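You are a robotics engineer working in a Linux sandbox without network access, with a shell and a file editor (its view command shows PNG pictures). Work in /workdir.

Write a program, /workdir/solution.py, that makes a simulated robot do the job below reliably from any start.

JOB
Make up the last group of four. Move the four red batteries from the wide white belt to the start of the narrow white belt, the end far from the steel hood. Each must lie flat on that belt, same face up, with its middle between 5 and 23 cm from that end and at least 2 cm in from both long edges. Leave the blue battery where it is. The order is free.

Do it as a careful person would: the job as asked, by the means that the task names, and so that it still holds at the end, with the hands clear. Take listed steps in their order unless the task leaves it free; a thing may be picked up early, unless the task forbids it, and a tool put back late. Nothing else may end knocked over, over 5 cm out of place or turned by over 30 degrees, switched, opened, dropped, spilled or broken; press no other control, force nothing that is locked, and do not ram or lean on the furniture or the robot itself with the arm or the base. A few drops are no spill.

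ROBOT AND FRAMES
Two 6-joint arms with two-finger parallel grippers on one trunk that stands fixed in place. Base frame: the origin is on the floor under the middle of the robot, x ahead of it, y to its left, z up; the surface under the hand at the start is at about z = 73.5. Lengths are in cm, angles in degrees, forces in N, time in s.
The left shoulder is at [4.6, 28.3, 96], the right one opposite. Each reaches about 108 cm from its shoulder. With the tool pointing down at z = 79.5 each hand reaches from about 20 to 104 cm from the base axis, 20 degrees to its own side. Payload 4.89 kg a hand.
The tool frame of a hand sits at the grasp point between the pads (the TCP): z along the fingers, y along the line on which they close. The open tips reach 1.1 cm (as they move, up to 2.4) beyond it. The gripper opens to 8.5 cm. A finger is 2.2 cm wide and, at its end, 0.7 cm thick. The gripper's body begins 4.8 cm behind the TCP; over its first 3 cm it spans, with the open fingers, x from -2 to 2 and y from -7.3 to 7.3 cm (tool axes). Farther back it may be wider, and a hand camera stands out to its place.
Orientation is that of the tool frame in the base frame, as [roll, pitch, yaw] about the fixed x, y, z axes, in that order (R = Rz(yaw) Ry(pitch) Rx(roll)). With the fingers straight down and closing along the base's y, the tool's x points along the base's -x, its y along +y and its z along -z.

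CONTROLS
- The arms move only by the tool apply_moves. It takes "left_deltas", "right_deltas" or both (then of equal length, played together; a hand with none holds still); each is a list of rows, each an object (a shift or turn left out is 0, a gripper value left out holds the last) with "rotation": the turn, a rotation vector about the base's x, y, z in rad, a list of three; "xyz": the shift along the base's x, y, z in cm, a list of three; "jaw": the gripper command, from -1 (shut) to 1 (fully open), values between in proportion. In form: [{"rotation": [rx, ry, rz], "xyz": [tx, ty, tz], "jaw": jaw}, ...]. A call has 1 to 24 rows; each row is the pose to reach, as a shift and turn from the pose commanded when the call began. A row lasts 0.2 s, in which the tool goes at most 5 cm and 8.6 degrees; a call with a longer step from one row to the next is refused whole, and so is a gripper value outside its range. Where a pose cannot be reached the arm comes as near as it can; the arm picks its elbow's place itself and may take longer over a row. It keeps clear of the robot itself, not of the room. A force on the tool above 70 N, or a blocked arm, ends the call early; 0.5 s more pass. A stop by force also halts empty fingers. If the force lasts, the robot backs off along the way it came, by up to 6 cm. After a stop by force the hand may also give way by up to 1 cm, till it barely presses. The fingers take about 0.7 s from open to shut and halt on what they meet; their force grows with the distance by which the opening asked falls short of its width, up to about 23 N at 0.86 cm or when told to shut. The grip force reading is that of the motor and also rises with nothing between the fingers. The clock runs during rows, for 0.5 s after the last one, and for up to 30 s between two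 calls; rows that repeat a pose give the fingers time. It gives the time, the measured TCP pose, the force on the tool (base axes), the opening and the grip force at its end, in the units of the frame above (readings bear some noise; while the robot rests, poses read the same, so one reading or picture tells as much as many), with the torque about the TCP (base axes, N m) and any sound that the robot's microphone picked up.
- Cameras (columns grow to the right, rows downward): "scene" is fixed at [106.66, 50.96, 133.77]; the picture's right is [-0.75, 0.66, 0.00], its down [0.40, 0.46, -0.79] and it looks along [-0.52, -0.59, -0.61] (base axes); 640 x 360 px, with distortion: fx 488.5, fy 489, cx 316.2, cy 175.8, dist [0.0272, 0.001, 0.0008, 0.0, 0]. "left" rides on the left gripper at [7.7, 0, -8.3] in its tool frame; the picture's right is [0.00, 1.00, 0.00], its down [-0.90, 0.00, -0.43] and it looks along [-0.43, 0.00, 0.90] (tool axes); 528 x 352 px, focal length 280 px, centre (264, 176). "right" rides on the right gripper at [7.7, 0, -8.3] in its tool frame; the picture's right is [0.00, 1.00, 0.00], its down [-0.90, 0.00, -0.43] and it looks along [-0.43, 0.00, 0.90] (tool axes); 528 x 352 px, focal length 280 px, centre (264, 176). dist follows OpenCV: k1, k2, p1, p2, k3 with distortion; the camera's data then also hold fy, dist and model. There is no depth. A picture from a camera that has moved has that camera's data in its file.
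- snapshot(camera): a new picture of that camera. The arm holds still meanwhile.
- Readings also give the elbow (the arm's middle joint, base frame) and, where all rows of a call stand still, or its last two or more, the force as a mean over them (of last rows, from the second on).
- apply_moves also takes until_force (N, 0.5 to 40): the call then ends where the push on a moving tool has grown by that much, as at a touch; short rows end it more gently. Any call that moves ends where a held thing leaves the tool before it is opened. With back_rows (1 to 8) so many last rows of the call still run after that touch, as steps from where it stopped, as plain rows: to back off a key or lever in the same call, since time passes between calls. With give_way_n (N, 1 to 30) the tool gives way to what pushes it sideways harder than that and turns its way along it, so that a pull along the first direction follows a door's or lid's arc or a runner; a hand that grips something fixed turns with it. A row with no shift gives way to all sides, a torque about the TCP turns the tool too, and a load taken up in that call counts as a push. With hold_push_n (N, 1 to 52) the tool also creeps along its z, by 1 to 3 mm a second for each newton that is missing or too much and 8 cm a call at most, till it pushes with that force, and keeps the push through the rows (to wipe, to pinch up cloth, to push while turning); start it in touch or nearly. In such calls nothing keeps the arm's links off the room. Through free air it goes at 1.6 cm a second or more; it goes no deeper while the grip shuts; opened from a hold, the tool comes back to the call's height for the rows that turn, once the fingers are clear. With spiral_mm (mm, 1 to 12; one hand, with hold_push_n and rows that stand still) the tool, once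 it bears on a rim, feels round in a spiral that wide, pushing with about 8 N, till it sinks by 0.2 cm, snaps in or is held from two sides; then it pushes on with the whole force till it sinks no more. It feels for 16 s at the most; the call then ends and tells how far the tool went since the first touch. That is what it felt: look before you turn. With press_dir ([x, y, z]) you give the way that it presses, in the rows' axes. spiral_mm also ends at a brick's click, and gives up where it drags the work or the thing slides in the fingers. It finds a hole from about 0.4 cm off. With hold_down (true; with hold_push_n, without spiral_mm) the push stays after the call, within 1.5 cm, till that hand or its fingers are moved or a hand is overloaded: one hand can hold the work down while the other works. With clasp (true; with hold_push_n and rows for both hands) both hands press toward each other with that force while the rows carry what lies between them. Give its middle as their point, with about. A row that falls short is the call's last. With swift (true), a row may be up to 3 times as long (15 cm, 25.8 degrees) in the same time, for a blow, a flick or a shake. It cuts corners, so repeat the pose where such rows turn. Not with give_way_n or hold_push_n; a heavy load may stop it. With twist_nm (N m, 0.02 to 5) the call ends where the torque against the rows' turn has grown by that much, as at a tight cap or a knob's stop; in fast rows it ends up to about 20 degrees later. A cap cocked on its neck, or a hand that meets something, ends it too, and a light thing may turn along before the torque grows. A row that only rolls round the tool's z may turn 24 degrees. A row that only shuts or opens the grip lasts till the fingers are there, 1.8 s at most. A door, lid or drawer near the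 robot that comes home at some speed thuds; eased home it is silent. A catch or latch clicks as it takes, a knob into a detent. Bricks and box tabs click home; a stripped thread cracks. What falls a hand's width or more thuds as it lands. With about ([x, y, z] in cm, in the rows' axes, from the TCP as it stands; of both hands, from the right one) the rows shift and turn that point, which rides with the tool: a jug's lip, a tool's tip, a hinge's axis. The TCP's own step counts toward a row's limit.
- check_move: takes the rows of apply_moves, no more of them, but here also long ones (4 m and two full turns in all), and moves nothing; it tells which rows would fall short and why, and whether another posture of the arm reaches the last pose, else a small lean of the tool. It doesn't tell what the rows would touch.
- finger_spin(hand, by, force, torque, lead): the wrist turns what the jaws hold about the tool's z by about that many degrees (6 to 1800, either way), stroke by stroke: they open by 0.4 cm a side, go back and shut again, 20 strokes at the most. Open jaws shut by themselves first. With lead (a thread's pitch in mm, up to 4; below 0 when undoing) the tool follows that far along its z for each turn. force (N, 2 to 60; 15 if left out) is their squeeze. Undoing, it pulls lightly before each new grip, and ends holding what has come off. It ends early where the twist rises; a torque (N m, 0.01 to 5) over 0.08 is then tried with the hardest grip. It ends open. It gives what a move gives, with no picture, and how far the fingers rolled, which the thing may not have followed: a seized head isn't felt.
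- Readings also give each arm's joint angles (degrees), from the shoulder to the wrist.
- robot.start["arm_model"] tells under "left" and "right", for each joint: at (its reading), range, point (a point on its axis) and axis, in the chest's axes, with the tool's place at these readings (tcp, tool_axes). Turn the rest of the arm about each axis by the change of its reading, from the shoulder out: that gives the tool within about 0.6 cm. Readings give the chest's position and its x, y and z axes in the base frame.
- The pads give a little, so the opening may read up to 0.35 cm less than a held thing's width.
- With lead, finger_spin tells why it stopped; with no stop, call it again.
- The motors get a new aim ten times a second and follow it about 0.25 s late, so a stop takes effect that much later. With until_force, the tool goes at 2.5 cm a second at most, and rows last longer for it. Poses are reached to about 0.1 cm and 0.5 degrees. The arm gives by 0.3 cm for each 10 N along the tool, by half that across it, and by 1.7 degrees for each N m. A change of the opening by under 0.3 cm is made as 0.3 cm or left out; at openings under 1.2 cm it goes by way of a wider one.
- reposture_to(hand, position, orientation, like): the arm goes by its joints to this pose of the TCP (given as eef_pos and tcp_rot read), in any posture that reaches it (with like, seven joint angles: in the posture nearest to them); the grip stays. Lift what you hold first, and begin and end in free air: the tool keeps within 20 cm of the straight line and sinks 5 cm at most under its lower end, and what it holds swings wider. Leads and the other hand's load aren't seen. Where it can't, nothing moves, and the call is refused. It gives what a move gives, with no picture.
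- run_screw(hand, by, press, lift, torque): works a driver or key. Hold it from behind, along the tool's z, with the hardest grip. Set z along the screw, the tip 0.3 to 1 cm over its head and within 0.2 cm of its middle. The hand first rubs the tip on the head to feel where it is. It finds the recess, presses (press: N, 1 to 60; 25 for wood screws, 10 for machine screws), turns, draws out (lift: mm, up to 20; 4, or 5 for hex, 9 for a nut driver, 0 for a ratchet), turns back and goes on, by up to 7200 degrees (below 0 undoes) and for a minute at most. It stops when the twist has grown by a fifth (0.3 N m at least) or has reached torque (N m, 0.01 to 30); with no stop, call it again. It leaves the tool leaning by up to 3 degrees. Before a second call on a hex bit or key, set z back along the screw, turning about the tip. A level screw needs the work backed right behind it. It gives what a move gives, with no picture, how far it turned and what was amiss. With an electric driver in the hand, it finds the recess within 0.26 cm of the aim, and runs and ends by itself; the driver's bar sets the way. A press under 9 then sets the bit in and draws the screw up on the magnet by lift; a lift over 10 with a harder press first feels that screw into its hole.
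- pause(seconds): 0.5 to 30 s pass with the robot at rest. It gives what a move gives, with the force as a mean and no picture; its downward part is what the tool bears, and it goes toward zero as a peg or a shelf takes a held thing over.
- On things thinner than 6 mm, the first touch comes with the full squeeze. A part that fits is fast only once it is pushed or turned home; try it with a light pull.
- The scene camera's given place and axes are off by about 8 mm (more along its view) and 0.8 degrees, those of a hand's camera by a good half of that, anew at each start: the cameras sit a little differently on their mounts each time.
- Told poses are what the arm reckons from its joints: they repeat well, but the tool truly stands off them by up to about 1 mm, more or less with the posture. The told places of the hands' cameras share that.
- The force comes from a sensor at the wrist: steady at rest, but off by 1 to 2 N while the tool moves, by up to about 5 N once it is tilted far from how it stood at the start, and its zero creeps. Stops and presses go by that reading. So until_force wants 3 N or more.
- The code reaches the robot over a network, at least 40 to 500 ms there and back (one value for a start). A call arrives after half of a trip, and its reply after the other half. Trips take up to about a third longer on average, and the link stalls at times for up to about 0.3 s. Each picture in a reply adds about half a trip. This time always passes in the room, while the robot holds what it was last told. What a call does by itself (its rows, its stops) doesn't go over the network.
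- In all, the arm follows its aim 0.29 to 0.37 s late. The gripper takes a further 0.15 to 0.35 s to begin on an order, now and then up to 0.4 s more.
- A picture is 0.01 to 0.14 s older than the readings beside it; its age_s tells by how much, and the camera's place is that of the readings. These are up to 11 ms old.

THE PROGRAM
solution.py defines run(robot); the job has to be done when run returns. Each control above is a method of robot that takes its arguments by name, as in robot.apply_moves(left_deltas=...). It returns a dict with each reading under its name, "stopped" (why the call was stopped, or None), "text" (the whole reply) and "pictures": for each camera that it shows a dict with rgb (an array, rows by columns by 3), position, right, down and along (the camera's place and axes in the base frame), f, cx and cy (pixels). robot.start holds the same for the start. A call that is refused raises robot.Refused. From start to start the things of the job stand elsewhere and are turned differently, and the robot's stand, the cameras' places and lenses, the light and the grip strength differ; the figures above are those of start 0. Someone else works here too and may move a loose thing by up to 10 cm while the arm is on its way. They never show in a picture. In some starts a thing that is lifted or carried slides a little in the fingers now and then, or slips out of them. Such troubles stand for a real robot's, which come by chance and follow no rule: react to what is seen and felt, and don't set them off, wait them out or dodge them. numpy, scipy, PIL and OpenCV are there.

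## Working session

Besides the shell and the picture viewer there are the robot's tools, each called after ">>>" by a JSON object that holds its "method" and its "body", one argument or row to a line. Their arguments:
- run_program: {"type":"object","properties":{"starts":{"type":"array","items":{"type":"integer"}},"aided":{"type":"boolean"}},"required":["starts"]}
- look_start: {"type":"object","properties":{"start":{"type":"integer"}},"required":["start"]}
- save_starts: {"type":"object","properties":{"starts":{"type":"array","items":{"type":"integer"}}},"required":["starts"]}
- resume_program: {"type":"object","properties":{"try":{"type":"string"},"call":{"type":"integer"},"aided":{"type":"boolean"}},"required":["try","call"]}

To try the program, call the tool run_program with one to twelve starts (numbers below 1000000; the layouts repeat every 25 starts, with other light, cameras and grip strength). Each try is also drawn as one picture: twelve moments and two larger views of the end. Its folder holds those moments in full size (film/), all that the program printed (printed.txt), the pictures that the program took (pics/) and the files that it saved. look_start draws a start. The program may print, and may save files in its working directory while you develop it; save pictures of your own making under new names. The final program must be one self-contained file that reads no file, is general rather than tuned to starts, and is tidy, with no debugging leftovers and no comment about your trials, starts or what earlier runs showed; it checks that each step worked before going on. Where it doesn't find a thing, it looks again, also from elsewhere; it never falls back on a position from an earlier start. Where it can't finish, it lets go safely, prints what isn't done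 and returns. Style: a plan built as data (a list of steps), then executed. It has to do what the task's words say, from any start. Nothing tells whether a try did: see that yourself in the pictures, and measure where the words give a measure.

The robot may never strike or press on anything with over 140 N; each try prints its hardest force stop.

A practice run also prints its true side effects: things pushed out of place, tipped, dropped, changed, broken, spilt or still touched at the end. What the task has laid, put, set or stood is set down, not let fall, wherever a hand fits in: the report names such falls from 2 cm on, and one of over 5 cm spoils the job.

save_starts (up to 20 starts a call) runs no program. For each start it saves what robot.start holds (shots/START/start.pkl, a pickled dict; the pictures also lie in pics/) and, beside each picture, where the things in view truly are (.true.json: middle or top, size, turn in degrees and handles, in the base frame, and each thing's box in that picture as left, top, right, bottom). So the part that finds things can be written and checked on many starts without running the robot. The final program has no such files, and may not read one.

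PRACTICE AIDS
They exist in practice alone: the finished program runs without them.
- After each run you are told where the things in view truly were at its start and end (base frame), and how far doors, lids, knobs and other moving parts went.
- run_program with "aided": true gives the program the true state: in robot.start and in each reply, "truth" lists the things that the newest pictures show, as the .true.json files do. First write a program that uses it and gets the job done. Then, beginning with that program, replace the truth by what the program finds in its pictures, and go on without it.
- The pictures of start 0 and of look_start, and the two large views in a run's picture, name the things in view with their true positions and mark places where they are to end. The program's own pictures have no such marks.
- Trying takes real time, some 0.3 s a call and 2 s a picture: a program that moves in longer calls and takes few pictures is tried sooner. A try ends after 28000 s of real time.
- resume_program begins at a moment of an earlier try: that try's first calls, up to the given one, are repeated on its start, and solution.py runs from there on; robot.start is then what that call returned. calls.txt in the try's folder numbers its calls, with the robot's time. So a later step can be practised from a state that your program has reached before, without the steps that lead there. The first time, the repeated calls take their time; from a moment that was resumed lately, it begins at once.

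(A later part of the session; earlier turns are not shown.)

View /workdir/tmp/g.png

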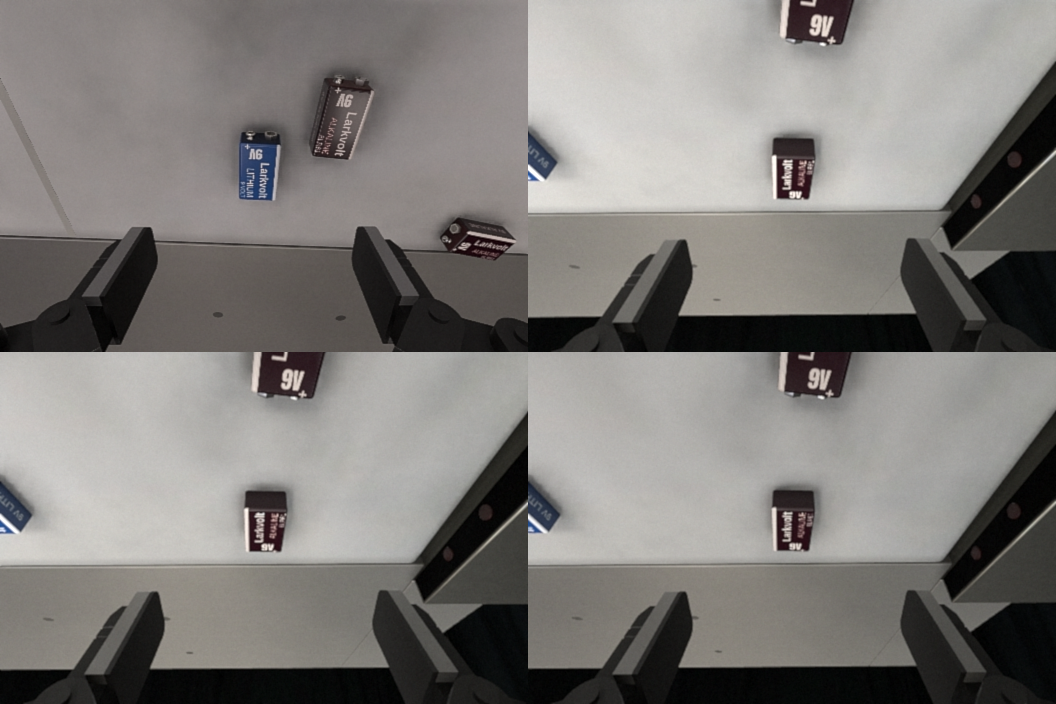

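```bash
cd /workdir && cat full.py
```

```text
"""Move the four red batteries from the wide belt to the start of the narrow belt.

Lengths are in cm, angles in degrees. A hand pose is (x, y, z, yaw, lean): the hand
points down, is leant about the line on which its fingers close, and is then turned
about the vertical. A battery stays level for as long as the lean does not change.
"""

import itertools
from collections import namedtuple

import cv2
import numpy as np
from scipy.ndimage import map_coordinates
from scipy.spatial.transform import Rotation

# The job
BELT_Z = 73.5
GROUP = 4
LENGTH, WIDTH, HEIGHT = 4.8, 2.6, 1.7
CASE = (4.6, WIDTH, HEIGHT)     # a battery without its terminals
ZONE = (5.0, 23.0)          # from the start of the narrow belt
EDGE_MARGIN = 2.0
LOADING_LENGTH = 110.0      # farther along the narrow belt lie the finished groups
SLOT_PITCH = (6.8, 8.0)     # across and along the belt

# The gripper
OPEN = 8.5
TIP = 2.4                   # gripping fingertips beyond the TCP
TIP_AT_GAP = ((3.0, 2.4), (5.5, 2.05), (7.0, 1.7), (OPEN, 1.1))
FINGER_BOXES = ((1.2, 0.9, -0.1), (1.1, 1.8, 1.0), (2.0, 6.0, 3.8))     # half width, depth, behind the tip
FINGER_WIDTH = 2.2
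FINGER_DEPTH = 1.0
TIP_CLEARANCE = 0.3
SKEWS = (0, -10, 10, -20, 20)
LEANS = (0, -5, 5, -10, 10, -15, 15, -20, 20, -25, 25, 30, 35, 40, 45, 50)

# Motion
LOOK_BACK = 7.0             # from the grip, back along the fingers
CARRY_LIFT = 2.8            # clears a battery that lies on the belt
FREE_STEP, CARRY_STEP, NEAR_STEP, TURN_STEP = 4.0, 2.5, 1.2, 7.5
MAX_ROWS = 24
TOUCH_FORCE = 4.5
HANDS_APART = 45.0
MAX_SETBACKS = 20

# Where the hands look from: across the belts, along them, and above them
ZONE_VIEWS = ((-12, 14, 28), (-15, 20, 24), (-10, 8, 20))
SURVEY_VIEWS = (("left", (6, 28, 38)), ("right", (6, 74, 38)), ("left", (-12, 26, 36)),
                ("right", (-12, 72, 36)), ("left", (10, 15, 26)), ("left", (8, 42, 26)),
                ("right", (8, 88, 26)), ("right", (8, 60, 26)), ("right", (4, 112, 36)))

Battery = namedtuple("Battery", "xy yaw red")
Grip = namedtuple("Grip", "arm battery slot span opening pick place")


class Setback(Exception):
    """A step did not have the effect that it should have."""


# ---------------------------------------------------------------- geometry

def wrap(angle, period=360.0):
    return (angle + period / 2) % period - period / 2


def direction(yaw):
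    return np.stack([np.cos(np.radians(yaw)), np.sin(np.radians(yaw))], -1)


def bearing(vector):
    return np.degrees(np.arctan2(vector[1], vector[0]))


def distance(a, b):
    return float(np.linalg.norm(np.subtract(a, b)))


def at_height(xy, z):
    return np.concatenate([xy, np.broadcast_to(z, xy.shape[:-1])[..., None]], -1)


def lattice(centre, spans, counts):
    """All points of a regular grid round centre, one a row."""
    axes = [np.linspace(c - s, c + s, n) for c, s, n in zip(centre, spans, counts)]
    return np.stack(np.meshgrid(*axes), -1).reshape(-1, len(axes))


def rectangle(xy, yaw, length, width):
    signs = np.array([[1, 1], [1, -1], [-1, -1], [-1, 1]]) / 2
    return xy + signs @ [direction(yaw) * length, direction(yaw + 90) * width]


def separation(a, b):
    """Gap between two rectangles; negative where they overlap."""
    edges = np.array([a[1] - a[0], a[2] - a[1], b[1] - b[0], b[2] - b[1]])
    edges /= np.linalg.norm(edges, axis=1, keepdims=True)
    a, b = a @ edges.T, b @ edges.T
    return max((a.min(0) - b.max(0)).max(), (b.min(0) - a.max(0)).max())


def tool_axes(pose):
    return Rotation.from_euler("yz", [180 + pose[4], pose[3]], degrees=True).as_matrix()


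def grip_pose(xy, yaw, lean):
    """Fingers aimed at the middle of a battery's top, their tips just off the belt."""
    fingers = tool_axes([0, 0, 0, yaw, lean])[:, 2]
    corner = FINGER_WIDTH / 2 * abs(np.sin(np.radians(lean)))
    beyond_top = (HEIGHT - TIP_CLEARANCE - corner) / -fingers[2]
    return np.r_[np.r_[xy, BELT_Z + HEIGHT] + fingers * (beyond_top - TIP), yaw, lean]


def backed(pose, by):
    return np.r_[pose[:3] - by * tool_axes(pose)[:, 2], pose[3:]]


def raised(pose, by):
    return pose + np.array([0, 0, by, 0, 0])


class Belts:
    """Belt coordinates: across, from the strip between the belts into the wide one,
    and along, from their start towards the hood."""

    def __init__(self, origin, yaw, narrow):
        self.origin, self.yaw, self.narrow = origin, yaw, narrow
        self.axes = np.array([direction(yaw), direction(yaw - 90)])

    def to_base(self, across, along):
        return self.origin + np.stack(np.broadcast_arrays(across, along), -1) @ self.axes

    def from_base(self, xy):
        return (xy - self.origin) @ self.axes.T

    def viewpoint(self, across, along, height, lean=0.0):
        return np.r_[self.to_base(across, along), BELT_Z + height, self.yaw, lean]

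    def in_zone(self, xy, spare=1.0):
        across, along = self.from_base(xy)
        inset = min(across - self.narrow[0], self.narrow[1] - across)
        return inset > EDGE_MARGIN + spare and ZONE[0] + spare < along < ZONE[1] - spare

    def in_play(self, xy):
        across, along = self.from_base(xy)
        return self.narrow[0] < across < 40 and along > 0 and (across > 0 or along < LOADING_LENGTH)

    def slots(self):
        """Two columns of two places, each listed from the robot's side."""
        return [[self.to_base(np.mean(self.narrow) + row * SLOT_PITCH[0],
                              np.mean(ZONE) + column * SLOT_PITCH[1])
                 for row in (-0.5, 0.5)] for column in (-0.5, 0.5)]


# ---------------------------------------------------------------- vision

class View:
    """A hand camera's picture; mount corrects the camera's place (tool axes) and roll (rad)."""

    def __init__(self, picture, tcp, tool, mount, gap):
        self.rgb = np.asarray(picture["rgb"], np.float32)
        self.focal = np.array([picture["f"], picture.get("fy", picture["f"])])
        self.centre = np.array([picture["cx"], picture["cy"]]) - 0.5
        if picture.get("dist") is not None:
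            lens = np.vstack([np.c_[np.diag(self.focal), self.centre], [0, 0, 1]])
            self.rgb = cv2.undistort(self.rgb, lens, np.asarray(picture["dist"], float))
        self.grey = self.rgb.mean(2)
        self.tcp, self.tool = tcp, tool
        self.position = picture["position"] + tool @ mount[:3]
        roll = Rotation.from_rotvec(np.multiply(picture["along"], mount[3]))
        self.axes = roll.apply([picture["right"], picture["down"], picture["along"]])
        self.clear = self.clear_of_fingers(gap)

    def project(self, points):
        local = (points - self.position) @ self.axes.T
        return self.centre + self.focal * local[..., :2] / np.maximum(local[..., 2:], 0.1)

    def sample(self, image, points):
        return map_coordinates(image, np.moveaxis(self.project(points), -1, 0)[::-1], order=1)

    def clear_of_fingers(self, gap):
        mask = np.ones(self.grey.shape, np.float32)
        tip = np.interp(gap, *zip(*TIP_AT_GAP))
        for side, (half, depth, behind) in itertools.product((-1, 1), FINGER_BOXES):
            corners = np.array([(x, side * (gap / 2 + y), z) for x in (-half, half)
                                for y in (-0.1, depth) for z in (tip - behind, -4.0)])
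            outline = cv2.convexHull(self.project(self.tcp + corners @ self.tool.T).astype(np.int32))
            cv2.fillConvexPoly(mask, outline, 0)
        return mask

    def ground(self, cell):
        """A square grid of points on the belts' plane that covers the picture."""
        height = self.position[2] - BELT_Z
        middle = self.position[:2] + self.axes[2, :2] * height
        count = int(1.4 * height / cell)
        points = lattice(middle, [count * cell] * 2, [2 * count + 1] * 2)
        return at_height(points.reshape(2 * count + 1, -1, 2), BELT_Z)


def blurred(image, sigma):
    return cv2.GaussianBlur(image, (0, 0), sigma)


def ramp(values, low, high):
    return np.clip((values - low) / (high - low), 0, 1)


def disc(diameter):
    return cv2.getStructuringElement(cv2.MORPH_ELLIPSE, (int(diameter) | 1,) * 2)


def find_mount(view):
    """The shift and roll of the camera that put the open fingers' outline where it is seen."""
    inner, outer, half, tip = OPEN / 2, OPEN / 2 + 0.75, 1.0, TIP_AT_GAP[-1][1]
    edges = [((half, inner + 0.1, tip), (half, outer - 0.1, tip), (0.7, 0, 0.7)),
             ((half - 0.3, inner, tip), (0.3 - half, inner, tip), (0, -1, 0)),
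             ((-half, inner, tip - 0.3), (-half, inner, tip - 3), (0, -1, 0)),
             ((half, outer, tip - 0.2), (half, outer, tip - 1.1), (0, 1, 0))]
    mirrors = ([1, 1, 1], [1, -1, 1])
    points = view.tcp + np.vstack([np.linspace(a, b, 8) * m for m in mirrors for a, b, _ in edges]) @ view.tool.T
    outward = np.vstack([np.tile(n, (8, 1)) * m for m in mirrors for _, _, n in edges]) @ view.tool.T
    swing = np.cross(view.axes[2], points - view.position)
    mount = np.zeros(4)
    for shift, shifts, roll, rolls, reach in ((1.8, 19, 0, 1, 0.2), (0.4, 9, 0.024, 5, 0.1),
                                              (0.12, 7, 0.008, 5, 0.05), (0.04, 5, 0.003, 3, 0.05)):
        trials = lattice(mount, [shift] * 3 + [roll], [shifts] * 3 + [rolls])
        seen = points - (trials[:, :3] @ view.tool.T)[:, None] - trials[:, None, 3:] * swing
        image = blurred(view.grey, 12 * reach)
        contrast = view.sample(image, seen + reach * outward) - view.sample(image, seen - reach * outward)
        best = contrast.mean(1).argmax()
        mount = trials[best]
    return mount if np.percentile(contrast[best].reshape(2, -1), 40, axis=1).min() > 0.2 * np.median(view.grey) else None


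def first_drop(profile, steps, share):
    """Where a brightness profile first falls under a share of what it was just before."""
    for index in range(20, len(profile)):
        if profile[index] < share * np.median(profile[index - 20:index]):
            return steps[index] if profile[index:index + 3].min() > 0 else None
    return None


def find_belts(view):
    """The dark strip between the belts, the narrow belt's edges and its start, or None."""
    cell = 0.2
    image = np.where(view.clear > 0, view.grey + 1, np.nan).astype(np.float32)
    ground = view.ground(cell)
    top = blurred(view.sample(view.grey * view.clear, ground), 1)
    flanks = np.minimum(np.roll(top, 7, 1), np.roll(top, -7, 1))
    far_flanks = np.minimum(np.roll(top, 30, 1), np.roll(top, -30, 1))
    white = 0.6 * np.percentile(view.grey, 85)
    strip = ground[(top < 0.55 * flanks) & (flanks > white) & (far_flanks > white)][:, :2]
    if len(strip) < 200:
        return None
    votes = [(np.bincount(np.abs(strip @ direction(yaw)).astype(int)), yaw) for yaw in range(-30, 31)]
    counts, yaw = max(votes, key=lambda vote: vote[0].max())
    origin = (counts.argmax() + 0.5) * direction(yaw)
    for _ in range(3):
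        line = strip[np.abs((strip - origin) @ direction(yaw)) < 1.2]
        origin = line.mean(0)
        yaw = wrap(bearing(np.linalg.eigh(np.cov(line.T))[1][:, 0]), 180)
    rough = Belts(origin, yaw, None)

    def band(across, along):
        return view.sample(image, at_height(rough.to_base(across, along), BELT_Z))

    under_camera = rough.from_base(view.position[:2])[1]
    steps = under_camera + 8 - np.arange(0, 60, 0.1)
    start = first_drop(np.median(band(np.linspace(-14, -2, 25)[:, None], steps), 0), steps, 0.6)
    if start is None:
        return None
    along = start + np.linspace(3, 30, 55)[:, None]
    outwards, inwards = -6 - np.arange(0, 22, 0.1), -6 + np.arange(0, 8, 0.1)
    narrow = [first_drop(np.median(band(steps, along), 0), steps, share)
              for steps, share in ((outwards, 0.85), (inwards, 0.6))]
    if None in narrow or not 15 < narrow[1] - narrow[0] < 24:
        return None
    return Belts(rough.to_base(0, start), yaw, narrow)


class BeltMap:
    """A picture laid out on the belts, with its rows along them, and the batteries in it."""

    def __init__(self, view, belts):
        self.belts = belts
        self.nadir, self.height = view.position[:2], view.position[2] - BELT_Z
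        self.cell = cell = max(0.08, self.height / view.focal[0])
        reach = 1.5 * self.height
        self.corner = belts.from_base(self.nadir) - reach
        steps = np.arange(0, 2 * reach, cell)
        across, along = self.corner[0] + steps[:, None], self.corner[1] + steps
        ground = belts.to_base(across, along)
        pixels = view.project(at_height(ground, BELT_Z)).astype(np.float32)
        rgb, clear = (cv2.remap(image, pixels, None, cv2.INTER_LINEAR) for image in (view.rgb, view.clear))
        clear *= np.linalg.norm(ground - self.nadir, axis=2) < reach
        light = np.log(blurred(rgb * clear[..., None], 0.7) + 8)
        self.clear = cv2.erode(clear * (along > 0) * (across > belts.narrow[0] - 1), disc(5))

        # Whatever stays the same for a good way along the belts is belt, strip or rail.
        stretch = np.ones((1, int(10 / cell) | 1), np.uint8)
        bare = cv2.morphologyEx(cv2.blur(light, (5, 1)), cv2.MORPH_CLOSE, stretch)
        self.colour = (light - bare) * self.clear[..., None]
        # Under glare a battery is as bright as a shadow, but unlike one it has sharp detail.
        shade = self.colour.mean(2)
        detail = np.abs(shade - blurred(shade, 2))
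        marks = np.maximum(ramp(np.abs(self.colour).max(2), 0.3, 0.8), ramp(detail, 0.025, 0.085))
        self.marks = cv2.morphologyEx(marks, cv2.MORPH_CLOSE, disc(1 / cell))

    def sample(self, image, xy, z):
        """Values of a map where points at z above the belts show in it."""
        scale = self.height / (self.height - np.asarray(z, float))[..., None]
        ground = self.belts.from_base(self.nadir + (xy - self.nadir) * scale)
        return map_coordinates(image, np.moveaxis((ground - self.corner) / self.cell, -1, 0), order=1)

    def over_case(self, image, xy, yaw, margin):
        spots = lattice((0, 0), (CASE[0] / 2 + margin, CASE[1] / 2 + margin), (15, 9))
        return self.sample(image, xy + spots @ [direction(yaw), direction(yaw + 90)], [[0], [HEIGHT]])

    def shows(self, xy, yaw, margin):
        return self.over_case(self.clear, xy, yaw, margin).min() > 0.5

    def is_gone(self, battery):
        """Whether the place of a battery is in plain view and bare."""
        return (self.shows(battery.xy, battery.yaw, 1.2)
                and self.over_case(self.marks, battery.xy, battery.yaw, -0.2).mean() < 0.25)

    def outline(self, poses, size, reach):
        """For each pose (x, y, yaw), how much the marks rise inwards over each side of a box."""
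        marks = blurred(self.marks, 0.5 * reach / self.cell)
        sides = []
        for quarter in range(4):
            outward, sideways = (direction(poses[:, 2:] + 90 * turn) for turn in (quarter, quarter + 1))
            middle = poses[:, None, :2] + outward * (size[quarter % 2] / 2 + self.cell)
            edge = middle + sideways * np.linspace(-0.42, 0.42, 8)[:, None] * size[1 - quarter % 2]
< truncated lines 335-440 >
                    for pose in part]
            stopped = self.send(rows, **guard)
            self.yaw = part[:, 3].mean()
            if stopped:
                return stopped
        return None

    def is_at(self, pose):
        here = self.pose()
        return distance(here[:3], pose[:3]) < 0.4 and distance(here[3:], pose[3:]) < 2.5

    def move(self, *poses, step=FREE_STEP):
        for path in (poses, poses[-1:]):
            stopped = self.glide(path, step)
            if stopped:
                raise Setback(stopped)
            if self.is_at(poses[-1]):
                return
        raise Setback(f"the {self.side} hand fell short of its aim")

    def feel_to(self, pose, enough):
        """Creep to a pose or to a touch, and give the distance that is left.
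        A touch with more than enough left only counts if it is felt twice."""
        left = np.inf
        while True:
            self.glide([pose], 0.5, until_force=TOUCH_FORCE)
            before, left = left, distance(self.pose()[:3], pose[:3])
            if left < enough or left > before - 0.3:
                return left

    def open_to(self, gap):
        if abs(self.read("finger_gap") - gap) > 0.15:
            self.send([{"jaw": float(np.clip(2 * gap / OPEN - 1, -1, 1))}])

    def holds(self, span):
        return abs(self.read("finger_gap") - span) < 0.6

    def view(self):
        picture = self.robot.snapshot(camera=self.side)["pictures"][self.side]
        return View(picture, *self.frame(), self.mount, self.read("finger_gap"))


# ---------------------------------------------------------------- grips and routes

def finger_room(xy, yaw, span, others):
    """Least gap between fingers that hold a battery at xy and the other batteries."""
    fingers = rectangle(xy, yaw, FINGER_WIDTH + 0.4, span + 2 * FINGER_DEPTH)
    return min((separation(fingers, rectangle(other.xy, other.yaw, LENGTH, WIDTH))
                for other in others), default=np.inf)


def reach_cost(arm, pose):
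    spare = min(arm.spare_reach(p) for p in (pose, raised(pose, CARRY_LIFT), backed(pose, LOOK_BACK)))
    return 15 * max(0.0, 2.5 - spare) if spare > 0.35 else np.inf


def rated_grips(arm, battery, slots, slot_yaw, others):
    """Every way for an arm to take a battery to one of the slots, with its cost.

    Cheapest is an upright hand, square across the battery. For more reach or room it
    leans, grips end to end, or comes askew and squares the battery up as it shuts."""
    for turn, skew, lean in itertools.product(range(-270, 271, 90), SKEWS, LEANS):
        yaw = battery.yaw + turn + skew
        span = LENGTH if turn % 180 else WIDTH
        pick = grip_pose(battery.xy, yaw, lean)
        if arm.spare_reach(pick) < 0:
            continue
        needed = span + FINGER_WIDTH * np.tan(np.radians(abs(skew)))
        room = finger_room(battery.xy, yaw, needed, others)
        cost = (reach_cost(arm, pick) + abs(lean) + 0.08 * abs(yaw) + 6 * abs(skew)
                + 35 * (span == LENGTH) + 80 * max(0.0, 1.5 - room))
        if cost == np.inf or room < 0.3:
            continue
        opening = needed + np.clip(room, 1.0, 2.4)
        for slot, half_turn in itertools.product(slots, (-180, 0, 180)):
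            place = grip_pose(slot, slot_yaw + turn % 180 + half_turn, lean)
            total = (cost + reach_cost(arm, place)
                     + 0.05 * (abs(place[3] - yaw) + abs(place[3]) + distance(slot, battery.xy)))
            if total < np.inf:
                yield total, Grip(arm, battery, slot, span, opening, pick, place)


def carry_route(arm, start, end, others, belts):
    """Poses from start to end that stay over the belts and keep off the other batteries."""
    middle = belts.from_base((start[:2] + end[:2]) / 2)
    bends = [middle] + [bend for bend in lattice(middle, (21, 30), (15, 21))
                        if bend[0] > belts.narrow[0] + 5 and bend[1] > 7]
    rated = []
    for bend in bends:
        xy = belts.to_base(*bend)
        first, second = distance(start[:2], xy) + 0.1, distance(xy, end[:2]) + 0.1
        via = np.r_[xy, (start + (end - start) * first / (first + second))[2:]]
        track = np.vstack([np.linspace(start, via, 24), np.linspace(via, end, 24)])
        crowding = sum(max(0.0, 6.5 - np.linalg.norm(track[:, :2] - other.xy, axis=1).min())
                       for other in others)
        rated.append((first + second + 10 * crowding, via, track))
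    for _, via, track in sorted(rated, key=lambda entry: entry[0]):
        if all(arm.posture(pose)[0] > 0.1 for pose in track):
            return [via, end]
    raise Setback("there is no way to carry the battery to its place")


# ---------------------------------------------------------------- the job

class Job:
    """What is known of the belts and batteries, and the steps that plans are made of."""

    def __init__(self, robot):
        self.arms = {side: Arm(robot, side) for side in ("left", "right")}
        self.belts = None
        self.batteries = []
        self.filled = []        # slots on which a battery has been set down
        self.grip = None
        self.holding = False
        self.failed_picks = []

    def reds(self):
        return [battery for battery in self.batteries if battery.red]

    def is_placed(self, battery):
        return (battery.red and self.belts.in_zone(battery.xy)
                and any(distance(battery.xy, slot) < 2.2 for slot in self.filled))

    def count_placed(self):
        return sum(self.is_placed(battery) for battery in self.batteries)

    def apart_from(self, battery):
        return [other for other in self.batteries if other is not battery]

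    def observe(self, arm):
        """Take a picture, bring the list of batteries up to date, and give those in view."""
        belt_map = BeltMap(arm.view(), self.belts)
        seen = belt_map.batteries()
        self.batteries = seen + [old for old in self.batteries if not belt_map.is_gone(old)
                                 and all(distance(old.xy, new.xy) > 2.4 for new in seen)]
        return seen

    def make_way_for(self, arm, *poses):
        """Send the other hand to rest if it is near any of the poses."""
        other = self.arms["right" if arm.side == "left" else "left"]
        if any((other.pose()[1] - pose[1]) * np.sign(other.base[1]) < HANDS_APART for pose in poses):
            self.rest(other.side)

    def travel(self, side, pose):
        """Go to a viewpoint; where it is too far, look at the same place from nearer by."""
        arm = self.arms[side]
        while arm.spare_reach(pose) < 4 and pose[4] > -20:
            pose = pose - [2, 0, 0, 0, 2]
        self.make_way_for(arm, pose)
        arm.move(pose)
        return arm

    def best_grip(self, battery, arms):
        others = self.apart_from(battery)
        slots = []
        for column in self.belts.slots():
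            slots += [slot for slot in column
                      if finger_room(slot, self.belts.yaw, WIDTH, others) > 0.7
                      and finger_room(slot, self.belts.yaw + 90, LENGTH, others) > -0.5][:1]
        rated = []
        for arm in arms:
            for cost, grip in rated_grips(arm, battery, slots, self.belts.yaw, others):
                failures = sum(distance(pick[:2], grip.pick[:2]) < 2 and abs(pick[3] - grip.pick[3]) < 30
                               for pick in self.failed_picks)
                rated.append((cost + 30 * failures + 20 * (arm.side == "right"), grip))
        return min(rated, key=lambda entry: entry[0])[1] if rated else None

    # Steps. Each raises Setback if it did not work.

    def rest(self, side):
        arm = self.arms[side]
        if not arm.is_at(arm.rest):
            arm.move(raised(arm.pose(), 4), arm.rest)

    def locate_belts(self):
        for x, y in ((60, 12), (60, 30), (48, 0), (74, 20), (60, 55), (45, 30)):
            self.belts = find_belts(self.travel("left", np.array([x, y, BELT_Z + 44, 0, 0])).view())
            if self.belts:
                return
        raise Setback("the start of the belts was not found")

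    def calibrate(self, side, along):
        for across, shift in ((-9, 0), (-12, 8), (-18, -4)):
            arm = self.travel(side, self.belts.viewpoint(across, along + shift, 22))
            mount = find_mount(arm.view())
            if mount is not None:
                arm.mount += mount
                return
        raise Setback(f"the {side} camera could not make out its fingers")

    def measure_belts(self):
        for station in ZONE_VIEWS:
            belts = find_belts(self.travel("left", self.belts.viewpoint(*station)).view())
            if belts and distance(belts.origin, self.belts.origin) < 4:
                self.belts = belts
                return
        raise Setback("the start of the narrow belt could not be measured")

    def survey(self):
        for side, station in SURVEY_VIEWS:
            if len(self.reds()) >= GROUP:
                return
            self.observe(self.travel(side, self.belts.viewpoint(*station)))

    def choose(self):
        """Take strays on the narrow belt first, then work from the hood's side to the start."""
        def urgency(battery):
            across, along = self.belts.from_base(battery.xy)
            return across < 0, along

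        waiting = [battery for battery in self.reds() if not self.is_placed(battery)]
        for battery in sorted(waiting, key=urgency, reverse=True):
            self.grip = self.best_grip(battery, self.arms.values())
            if self.grip:
                return
        self.batteries = []
        raise Setback("no hand can get at a battery" if waiting else "a red battery was not found")

    def aim(self):
        arm, battery = self.grip.arm, self.grip.battery
        self.make_way_for(arm, self.grip.pick, self.grip.place)
        arm.move(backed(self.grip.pick, LOOK_BACK))
        self.batteries = self.apart_from(battery)
        same = [seen for seen in self.observe(arm) if seen.red and distance(seen.xy, battery.xy) < 2.4]
        if not same:
            raise Setback("the battery is no longer where it was seen")
        grip = self.best_grip(same[0], [arm])
        if not grip:
            raise Setback(f"the {arm.side} hand cannot get at the battery")
        self.grip = grip

    def reach_down(self):
        arm, pick = self.grip.arm, self.grip.pick
        arm.open_to(self.grip.opening)
        arm.move(backed(pick, LOOK_BACK), backed(pick, 3.5), step=NEAR_STEP)
        if arm.feel_to(pick, 0.4) > 0.4:
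            raise Setback("the fingers met something on their way down")

    def take(self):
        self.grip.arm.open_to(0)
        if not self.grip.arm.holds(self.grip.span):
            raise Setback("the fingers did not close on the battery")
        self.holding = True
        self.batteries = self.apart_from(self.grip.battery)
        self.filled = [slot for slot in self.filled if distance(slot, self.grip.slot) > 1]

    def carry(self, back=False):
        arm = self.grip.arm
        end = raised(self.grip.pick if back else self.grip.place, CARRY_LIFT)
        start = raised(arm.pose(), end[2] - arm.pose()[2])
        route = carry_route(arm, start, end, self.batteries, self.belts)
        for poses, step in (([start], NEAR_STEP), (route, CARRY_STEP)):
            arm.move(*poses, step=step)
            if not arm.holds(self.grip.span):
                raise Setback("the battery slipped out of the fingers")

    def lower(self):
        """Feel down to the belt; gives how much higher than at the pick the hand has stopped."""
        arm = self.grip.arm
        return arm.feel_to(raised(arm.pose(), self.grip.pick[2] - 0.6 - arm.pose()[2]), 1.0) - 0.6

    def set_down(self):
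        height = self.lower()
        if not self.grip.arm.holds(self.grip.span):
            raise Setback("the battery slipped out of the fingers")
        if height > HEIGHT - TIP_CLEARANCE:
            self.carry(back=True)
            raise Setback("something is in the way at the battery's place")
        self.filled.append(self.grip.slot)
        self.holding = False

    def let_go(self):
        """Put down whatever is still held, draw the hand back and look at the place."""
        if not self.grip:
            return
        arm = self.grip.arm
        if self.holding:
            arm.open_to(0)
            if arm.read("finger_gap") > 1:
                self.lower()
        self.grip, self.holding = None, False
        if arm.pose()[2] < BELT_Z + LOOK_BACK:
            arm.open_to(arm.read("finger_gap") + 1.2)
            arm.move(arm.drawn_in(backed(arm.pose(), LOOK_BACK), 0.3), step=NEAR_STEP)
        arm.open_to(OPEN)
        self.observe(arm)

    def check_group(self, expected):
        """Make sure that so many batteries are seen in their places."""
        for station in ZONE_VIEWS:
            if self.count_placed() < expected:
                self.observe(self.travel("left", self.belts.viewpoint(*station)))
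        if self.count_placed() < expected:
            raise Setback("a battery is not where it was set down")

    def inspect(self):
        """Look afresh at the finished group, with both hands clear of it."""
        self.batteries = [battery for battery in self.batteries if not battery.red]
        self.check_group(GROUP)


# ---------------------------------------------------------------- the plan

GET_READY = [(Job.locate_belts,), (Job.calibrate, "left", 38), (Job.calibrate, "right", 84),
             (Job.measure_belts,)]
TRANSFER = [(Job.survey,), (Job.choose,), (Job.aim,), (Job.reach_down,), (Job.take,),
            (Job.carry,), (Job.set_down,), (Job.let_go,)]
GIVE_UP = [(Job.let_go,), (Job.rest, "right"), (Job.rest, "left")]


def remaining_plan(job):
    """The steps that lead from the present state to the finished group."""
    plan = [(Job.let_go,)]
    for count in range(job.count_placed(), GROUP):
        plan += TRANSFER + [(Job.check_group, count + 1)]
    return plan + [(Job.inspect,)]


def execute(robot, job, plan):
    """Run steps in order up to the first that fails; tells whether all of them worked."""
    for action, *arguments in plan:
        try:
            action(job, *arguments)
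        except (Setback, robot.Refused) as setback:
            print(f"Setback in {action.__name__}: {setback}")
            if job.grip and not job.holding:
                job.failed_picks.append(job.grip.pick)
            return False
    return True


def run(robot):
    job = Job(robot)
    if any(execute(robot, job, GET_READY) for _ in range(2)):
        if any(execute(robot, job, remaining_plan(job)) for _ in range(MAX_SETBACKS)):
            print("Done: the four red batteries lie at the start of the narrow belt.")
            return
    for step in GIVE_UP:
        execute(robot, job, [step])
    print(f"Not done: {GROUP - job.count_placed()} of the red batteries are not in place on the narrow belt.")
```

```bash
cd /workdir && cat hook_log.py && cat audit.py && cat build.py && ls runs && head -60 runs/007_start116/trace.txt
```

```text
# ---- logging only
import pickle
_T={}; _LOG=[]; _TXT=[]
def _view(self):
    r=self.robot.snapshot(camera=self.side); p=r['pictures'][self.side]
    _LOG.append(dict(p=p,frame=self.frame(),gap=self.read('finger_gap'),side=self.side,truth=r.get('truth'),step=_T.get('step'),mount=self.mount.copy()))
    return View(p,*self.frame(),self.mount,self.read('finger_gap'))
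Arm.view=_view
_send=Arm.send
def _s(self,rows,**g):
    r=_send(self,rows,**g); A=self
    _TXT.append(f"{_T.get('step')} {A.side} n{len(rows)} {A.pose().round(1).tolist()} gap {A.read('finger_gap')} {A.read('grip_force')} F{A.read('wrist_force')} sp {A.spare_reach(A.pose()):.1f} t{A.reply['time']} {(r or '')[:70]} {A.reply['text'].split(']]')[-1].strip()[:80] if not r else ''}")
    return r
Arm.send=_s
_obs=Job.observe
def _o(self,arm):
    r=_obs(self,arm); _LOG[-1]['belts']=(self.belts.origin,self.belts.yaw,self.belts.narrow); _LOG[-1]['seen']=[tuple(b) for b in r]
    _TXT.append(f"  pic {len(_LOG)-1} seen {[(*b.xy.round(1).tolist(),round(b.yaw),'R' if b.red else 'B') for b in r]} known {len(self.batteries)}"); return r
Job.observe=_o
_ex=execute
def execute(robot,job,plan):
    for st in plan:
        _T['step']=st[0].__name__
        if not _ex(robot,job,[st]): _TXT.append('SETBACK'); return False
    return True
_run=run
def run(robot):
    try: _run(robot)
    finally:
        pickle.dump(_LOG,open('log.pkl','wb')); open('trace.txt','w').write('\n'.join(_TXT)+'\n')
import pickle,glob,sys,re,json,numpy as np,cv2,full as F
T=[]
for d in sorted(sum((glob.glob(a) for a in sys.argv[1:]),[])):
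    n=int(d.split('start')[1]); L=pickle.load(open(d+'/log.pkl','rb'))
    lay=[t['centre'][:2] for t in json.load(open(f'shots/{n%25}/pics/000_scene.true.json'))['things'] if t['name']=='block battery']
    tr=open(d+'/trace.txt').read().split('\n')
    k=next(i for i,e in enumerate(L) if e['step']=='aim')
    first=[b for e in L[:k] for b in e.get('seen',[]) if b[2]]
    mv=[round(min(F.distance(p,b[0]) for b in first),1) for p in lay]
    z=[];dz=[];gaps=[]
    for l in tr:
        m=re.match(r'(\w+) (\w+) n(\d+) (\[.*?\]) gap ([\d.]+)',l)
        if m and m[1]=='take': z=eval(m[4])[2]; gaps.append(float(m[5]))
        if m and m[1]=='set_down': dz.append(round(eval(m[4])[2]-z,1))
    print(n,'first-seen err',mv,'touch dz',dz,'gaps',gaps,'pics',len(L),'setbacks',tr.count('SETBACK'))
    e=L[-1]; v=F.View(e['p'],*e['frame'],e['mount'],e['gap']); b=F.Belts(*e['belts'])
    s=np.arange(260)/10; px=v.project(F.at_height(b.to_base(-22+s[:,None],25-s),73.5)).astype(np.float32)
    im=cv2.remap(e['p']['rgb'],px,None,cv2.INTER_CUBIC); cv2.putText(im,str(n),(3,15),0,.5,(255,255,0)); T.append(im)
while len(T)%6:T.append(T[0]*0)
cv2.imwrite('tmp/g.png',np.vstack([np.hstack(T[i:i+6]) for i in range(0,len(T),6)])[...,::-1])
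import sys
s=open('full.py').read()
for h in sys.argv[1:]: s+=open(h).read()
open('solution.py','w').write(s)
003_start0
004_start1
004_start13
004_start15
004_start3
004_start4
004_start8
005_start15
006_start0
006_start10
006_start11
006_start12
006_start14
006_start2
006_start5
006_start6
006_start7
006_start9
007_start103
007_start104
007_start115
007_start116
007_start117
007_start118
007_start119
007_start120
007_start121
007_start122
007_start123
007_start124
locate_belts right n14 [46.0, -63.0, 101.5, 0.0, -0.1] gap 8.52 0.1 F[1.1, 0.6, -0.3] sp 37.2 t3.6  
locate_belts left n6 [59.9, 12.0, 117.5, 0.0, -0.1] gap 8.52 0.0 F[-0.3, 0.6, -0.2] sp 13.8 t5.6  
calibrate left n7 [61.1, 0.4, 95.5, 0.0, 0.0] gap 8.52 0.1 F[-0.5, 0.0, 0.6] sp 19.3 t8.2  
calibrate right n6 [61.0, -45.7, 95.5, -0.1, 0.0] gap 8.52 0.0 F[-0.4, 0.4, 0.2] sp 32.2 t11.6  
measure_belts left n7 [58.2, 24.4, 101.6, -0.1, 0.2] gap 8.52 0.2 F[-0.2, 0.0, -0.4] sp 29.0 t14.2  
survey left n7 [76.0, 10.7, 111.4, -0.1, 0.3] gap 8.52 0.0 F[0.1, 0.1, 0.3] sp 5.1 t16.8  
  pic 4 seen [(72.3, 10.3, -44, 'R'), (86.3, -9.5, -38, 'R'), (87.7, 8.2, 1, 'R'), (91.2, 3.6, 3, 'R'), (97.5, 21.9, 81, 'R')] known 5
aim right n8 [46.0, -63.0, 101.5, 0.0, 0.1] gap 8.52 0.0 F[1.0, 0.0, -0.5] sp 37.2 t21.1  
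aim left n9 [84.6, -8.1, 83.2, -38.2, -15.1] gap 8.52 0.1 F[-0.6, -0.3, 0.4] sp 5.1 t23.7  
  pic 5 seen [(86.1, -9.2, -36, 'R')] known 5
reach_down left n1 [84.6, -8.1, 83.2, -38.1, -15.2] gap 5.04 0.0 F[-0.8, 0.0, 0.1] sp 5.1 t25.9  
reach_down left n4 [85.2, -8.5, 79.8, -36.0, -15.2] gap 5.04 0.1 F[-0.9, -0.1, 0.5] sp 4.7 t27.6  
reach_down left n7 [85.8, -9.0, 76.4, -35.9, -14.9] gap 5.04 0.1 F[-0.8, -0.1, 0.0] sp 3.9 t29.8  
take left n1 [85.8, -9.0, 76.4, -35.9, -14.9] gap 2.64 39.7 F[-0.8, -0.4, 0.3] sp 3.9 t31.9  
carry left n3 [85.8, -9.0, 79.2, -35.9, -14.9] gap 2.64 39.5 F[-0.6, -0.2, -0.6] sp 3.8 t33.4  
carry left n18 [57.0, 20.9, 79.2, -0.5, -15.3] gap 2.6 40.2 F[-0.8, -0.3, -1.1] sp 43.6 t37.8  
set_down left n7 [57.1, 20.8, 76.4, -0.4, -15.2] gap 2.6 40.0 F[-0.9, -0.1, 1.4] sp 43.7 t40.1 stopped in row 7 (left hand): the force on the tool changed by as much 
let_go left n1 [57.1, 20.8, 76.4, -0.4, -15.2] gap 3.8 0.1 F[-0.7, 0.0, -0.1] sp 43.7 t41.5  
let_go left n6 [55.2, 20.8, 83.2, -0.4, -15.3] gap 3.8 0.1 F[-0.3, -0.1, -0.6] sp 44.8 t43.6  
let_go left n1 [55.2, 20.8, 83.2, -0.4, -15.2] gap 8.52 0.0 F[-0.7, 0.3, -1.0] sp 44.7 t45.5  
  pic 6 seen [(57.6, 20.9, 2, 'R')] known 5
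aim left n10 [89.9, 3.5, 83.3, 3.1, -9.8] gap 8.52 0.1 F[-0.7, 0.0, -0.5] sp 3.4 t49.0  
  pic 7 seen [(87.5, 8.3, -5, 'R'), (91.2, 3.6, -1, 'B')] known 5
SETBACK
  pic 8 seen [(87.5, 8.3, -5, 'R'), (91.2, 3.6, -1, 'B')] known 5
aim left n2 [87.5, 8.4, 83.1, -5.1, -0.1] gap 8.52 0.0 F[-0.1, -0.1, -0.3] sp 3.8 t51.5  
  pic 9 seen [(87.4, 8.4, -4, 'R'), (91.1, 3.7, 0, 'B')] known 5
reach_down left n1 [87.5, 8.4, 83.2, -5.1, 0.0] gap 3.68 0.2 F[-0.2, 0.0, -0.1] sp 3.7 t53.9  
reach_down left n4 [87.4, 8.4, 79.6, -3.7, -0.1] gap 3.68 0.2 F[-0.4, 0.0, 0.2] sp 4.3 t55.5  
reach_down left n7 [87.4, 8.4, 76.2, -4.2, -0.1] gap 3.68 0.0 F[-0.4, 0.3, 0.0] sp 4.6 t57.8  
take left n1 [87.4, 8.4, 76.2, -4.2, -0.1] gap 2.6 40.0 F[-0.3, 0.1, 0.4] sp 4.6 t59.4  
carry left n3 [87.4, 8.4, 79.0, -4.2, 0.0] gap 2.6 39.9 F[-0.8, 0.0, -0.6] sp 4.4 t60.9  
carry left n11 [64.2, 20.8, 79.0, -0.2, 0.2] gap 2.6 40.0 F[-0.2, 0.0, -0.7] sp 30.7 t63.9  
set_down left n7 [64.2, 20.8, 76.2, -0.2, 0.2] gap 2.6 40.1 F[-0.5, 0.4, 1.1] sp 30.9 t66.2 stopped in row 7 (left hand): the force on the tool changed by as much 
let_go left n1 [64.2, 20.8, 76.2, -0.2, 0.2] gap 3.8 0.0 F[-0.5, 0.4, 0.2] sp 30.9 t67.7  
let_go left n6 [64.2, 20.7, 83.2, -0.2, 0.1] gap 3.8 0.1 F[-0.2, 0.0, -0.5] sp 29.9 t69.7  
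let_go left n1 [64.2, 20.7, 83.2, -0.2, 0.2] gap 8.48 0.2 F[-0.3, 0.0, -0.4] sp 29.9 t71.6  
  pic 10 seen [(57.7, 20.9, 0, 'R'), (64.3, 20.7, -1, 'R')] known 5
aim left n6 [72.2, 10.3, 83.1, -43.9, -0.3] gap 8.48 0.1 F[-1.0, 0.3, -0.3] sp 18.6 t74.6  
  pic 11 seen [(72.3, 10.5, -43, 'R')] known 5
reach_down left n1 [72.2, 10.4, 83.2, -43.8, -0.2] gap 5.0 0.0 F[-0.6, 0.5, 0.2] sp 18.6 t77.0  
reach_down left n4 [72.4, 10.4, 79.7, -43.2, 0.2] gap 5.0 0.0 F[-0.5, 0.0, 0.6] sp 18.8 t78.6  
reach_down left n8 [72.3, 10.6, 76.2, -42.7, -0.2] gap 5.0 0.0 F[-0.4, 0.0, -0.1] sp 19.5 t81.0  
take left n1 [72.3, 10.5, 76.2, -42.8, -0.3] gap 2.6 39.6 F[-0.8, -0.2, 0.4] sp 19.5 t82.7  
carry left n3 [72.3, 10.6, 79.0, -42.7, -0.2] gap 2.6 39.3 F[-0.3, 0.3, -0.6] sp 19.3 t84.1  
carry left n13 [57.4, 28.8, 79.0, -0.3, 0.3] gap 2.6 40.2 F[-0.1, 0.1, -0.5] sp 39.6 t87.6  
set_down left n7 [57.4, 28.8, 76.2, -0.4, -0.2] gap 2.6 40.0 F[-0.2, 0.4, 0.9] sp 40.2 t89.9 stopped in row 7 (left hand): the force on the tool changed by as much 
let_go left n1 [57.4, 28.8, 76.2, -0.4, -0.2] gap 3.8 0.1 F[-0.1, 0.2, 0.2] sp 40.2 t91.3  
let_go left n6 [57.4, 28.8, 83.2, -0.4, -0.2] gap 3.8 0.1 F[-0.4, 0.1, -0.4] sp 38.9 t93.4  
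let_go left n1 [57.4, 28.8, 83.2, -0.4, -0.1] gap 8.52 0.1 F[-0.5, 0.3, -0.2] sp 38.9 t95.5  
  pic 12 seen [(57.6, 28.8, 0, 'R'), (57.6, 21.0, 1, 'R')] known 5
aim left n10 [96.1, 22.1, 83.2, -8.6, -9.8] gap 8.52 0.0 F[-0.6, 0.2, 0.0] sp 3.9 t99.0  
  pic 13 seen [(97.4, 22.0, 82, 'R')] known 5
reach_down left n1 [96.1, 22.1, 83.2, -8.6, -9.9] gap 7.24 0.2 F[-0.7, 0.0, 0.0] sp 3.9 t101.0  
reach_down left n4 [96.6, 22.2, 79.8, -8.1, -9.9] gap 7.24 0.0 F[-0.5, 0.2, -0.1] sp 3.7 t102.6  
reach_down left n8 [97.2, 22.1, 76.4, -8.1, -9.9] gap 7.24 0.2 F[-0.7, -0.1, 0.0] sp 3.4 t105.1  
take left n1 [97.2, 22.1, 76.4, -8.1, -9.9] gap 4.84 39.4 F[-0.7, 0.1, 0.2] sp 3.4 t107.6  
carry left n3 [97.2, 22.1, 79.1, -8.2, -9.9] gap 4.84 39.4 F[-0.8, -0.1, -0.7] sp 3.2 t109.0  
carry left n14 [64.2, 29.1, 79.1, -89.9, -10.3] gap 4.84 39.6 F[-0.4, -0.2, 0.2] sp 33.9 t112.7  
set_down left n7 [64.2, 29.0, 76.3, -89.8, -10.3] gap 4.84 39.0 F[-0.1, -0.3, 1.5] sp 34.2 t115.0 stopped in row 7 (left hand): the force on the tool changed by as much 
```

```bash
cd /workdir && sed -n 325,445p full.py
```

```text
    def outline(self, poses, size, reach):
        """For each pose (x, y, yaw), how much the marks rise inwards over each side of a box."""
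        marks = blurred(self.marks, 0.5 * reach / self.cell)
        sides = []
        for quarter in range(4):
            outward, sideways = (direction(poses[:, 2:] + 90 * turn) for turn in (quarter, quarter + 1))
            middle = poses[:, None, :2] + outward * (size[quarter % 2] / 2 + self.cell)
            edge = middle + sideways * np.linspace(-0.42, 0.42, 8)[:, None] * size[1 - quarter % 2]
            z = np.where(((self.nadir - middle) * outward).sum(2) > 0, 0, size[2])
            inside, outside = (self.sample(marks, edge + way * reach * outward, z) for way in (-1, 1))
            sides.append((inside - outside).mean(1))
        return np.stack(sides, 1)

    def fit(self, ground, size):
        """The pose at which a box best outlines the blob at ground, and a score for each side."""
        pose = np.r_[ground + (self.nadir - ground) * size[2] / 2 / self.height, 0]
        for spans, counts, reach in (((1.5, 1.5, 84), (9, 9, 15), 0.6),
                                     ((0.45, 0.45, 12), (7, 7, 7), 0.4),
                                     ((0.12, 0.12, 4), (5, 5, 9), 0.3)):
            trials = lattice(pose, spans, counts)
            sides = self.outline(trials, size, max(reach, 2.5 * self.cell))
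            best = (sides @ [size[1], size[0], size[1], size[0]]).argmax()
            pose = trials[best]
        return pose[:2], wrap(pose[2], 180), sides[best]

    def batteries(self):
        density = blurred(self.marks, 1.2 / self.cell)
        peaks = (density == cv2.dilate(density, disc(2.4 / self.cell))) & (density > 0.25)
        found = []
        for peak in np.argwhere(peaks):
            xy, yaw, sides = self.fit(self.belts.to_base(*(self.corner + peak * self.cell)), CASE)
            if sides.mean() < 0.5 or not self.shows(xy, yaw, 0.3) or not self.belts.in_play(xy):
                continue
            blueness = self.over_case(self.colour[..., 2] - self.colour[..., 0], xy, yaw, -0.2)
            if all(distance(xy, other.xy) > 2 for other in found):
                found.append(Battery(xy, yaw, np.percentile(blueness, 75) < 0.09))
        return found


# ---------------------------------------------------------------- arms

class Arm:
    """One arm with its gripper and camera."""

    def __init__(self, robot, side):
        self.robot, self.side, self.reply = robot, side, robot.start
        self.mount = np.zeros(4)
        self.yaw = 0.0
        model = robot.start["arm_model"][side]
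        chest, chest_axes = robot.start["chest position"], np.array(robot.start["chest axes"])
        points = np.array(model["point"] + [model["tcp"]]) @ chest_axes + chest
        base, shoulder, _, elbow, wrist, _, _, tcp = points
        hinge = np.array(model["axis"][1]) @ chest_axes
        fingers = np.array(model["tool_axes"][2]) @ chest_axes
        self.base = base
        self.side_offset = (tcp - base) @ hinge
        self.hand_length = (tcp - wrist) @ fingers
        self.wrist_length = (tcp - wrist) @ np.cross(fingers, hinge)
        self.stretch = sum(np.linalg.norm(np.cross(link, hinge))
                           for link in (elbow - shoulder, wrist - elbow))
        self.roll_limit = model["range"][6][1] - 5
        self.rest = np.array([base[0] + 40, base[1] * 1.5, BELT_Z + 28, 0, 0])

    def read(self, name):
        return self.reply[f"{self.side}_{name}"]

    def frame(self):
        turn = Rotation.from_euler("xyz", self.read("tcp_rot"), degrees=True)
        return np.array(self.read("eef_pos")), turn.as_matrix()

    def pose(self):
        position, axes = self.frame()
        yaw = self.yaw + wrap(bearing(axes[:, 1]) - 90 - self.yaw)
        return np.r_[position, yaw, np.degrees(np.arcsin(axes[2, 0]))]

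    def posture(self, pose):
        """At a pose: how much farther the arm could stretch, and the roll of its last joint."""
        axes = tool_axes(pose)
        wrist = pose[:3] - self.hand_length * axes[:, 2] - self.base
        heading = bearing(wrist) - np.degrees(np.arcsin(self.side_offset / np.linalg.norm(wrist[:2])))
        hinge = np.r_[direction(heading + 90), 0]
        link = np.cross(axes[:, 2], hinge)
        link /= np.linalg.norm(link)
        spare = self.stretch - distance(wrist, self.wrist_length * link + self.side_offset * hinge)
        turn = pose[3] - heading
        return spare, turn + wrap(bearing(-link @ axes) - turn)

    def spare_reach(self, pose):
        """Negative for a pose that the arm cannot take."""
        spare, roll = self.posture(pose)
        return spare if abs(roll) < self.roll_limit else -1.0

    def drawn_in(self, pose, margin):
        """A pose on the way, bent towards the shoulder and turned back as far as is needed."""
        spare, roll = self.posture(pose)
        inward = direction(bearing(self.base - pose[:3])) * max(0.0, margin - spare)
        return pose + np.r_[inward, 0, np.clip(roll, -self.roll_limit, self.roll_limit) - roll, 0]

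    def send(self, rows, **guard):
        self.reply = self.robot.apply_moves(**{f"{self.side}_deltas": rows}, **guard)
        return self.reply["stopped"]

    def glide(self, poses, step, **guard):
        """Go through poses; gives the reason if the move was stopped."""
        path = []
        for a, b in zip([self.pose(), *poses], poses):
            rows = max(distance(a[:3], b[:3]) / step, distance(a[3:], b[3:]) / TURN_STEP)
            path.extend(np.linspace(a, b, int(rows) + 2)[1:])
        margin = min(2.0, self.posture(self.pose())[0], self.posture(poses[-1])[0])
        path = [self.drawn_in(pose, margin) for pose in path]
        for part in np.array_split(path, -(-len(path) // MAX_ROWS)):
            position, axes = self.frame()
            rows = [{"xyz": (pose[:3] - position).tolist(),
                     "rotation": Rotation.from_matrix(tool_axes(pose) @ axes.T).as_rotvec().tolist()}
                    for pose in part]
            stopped = self.send(rows, **guard)
            self.yaw = part[:, 3].mean()
            if stopped:
                return stopped
        return None
```

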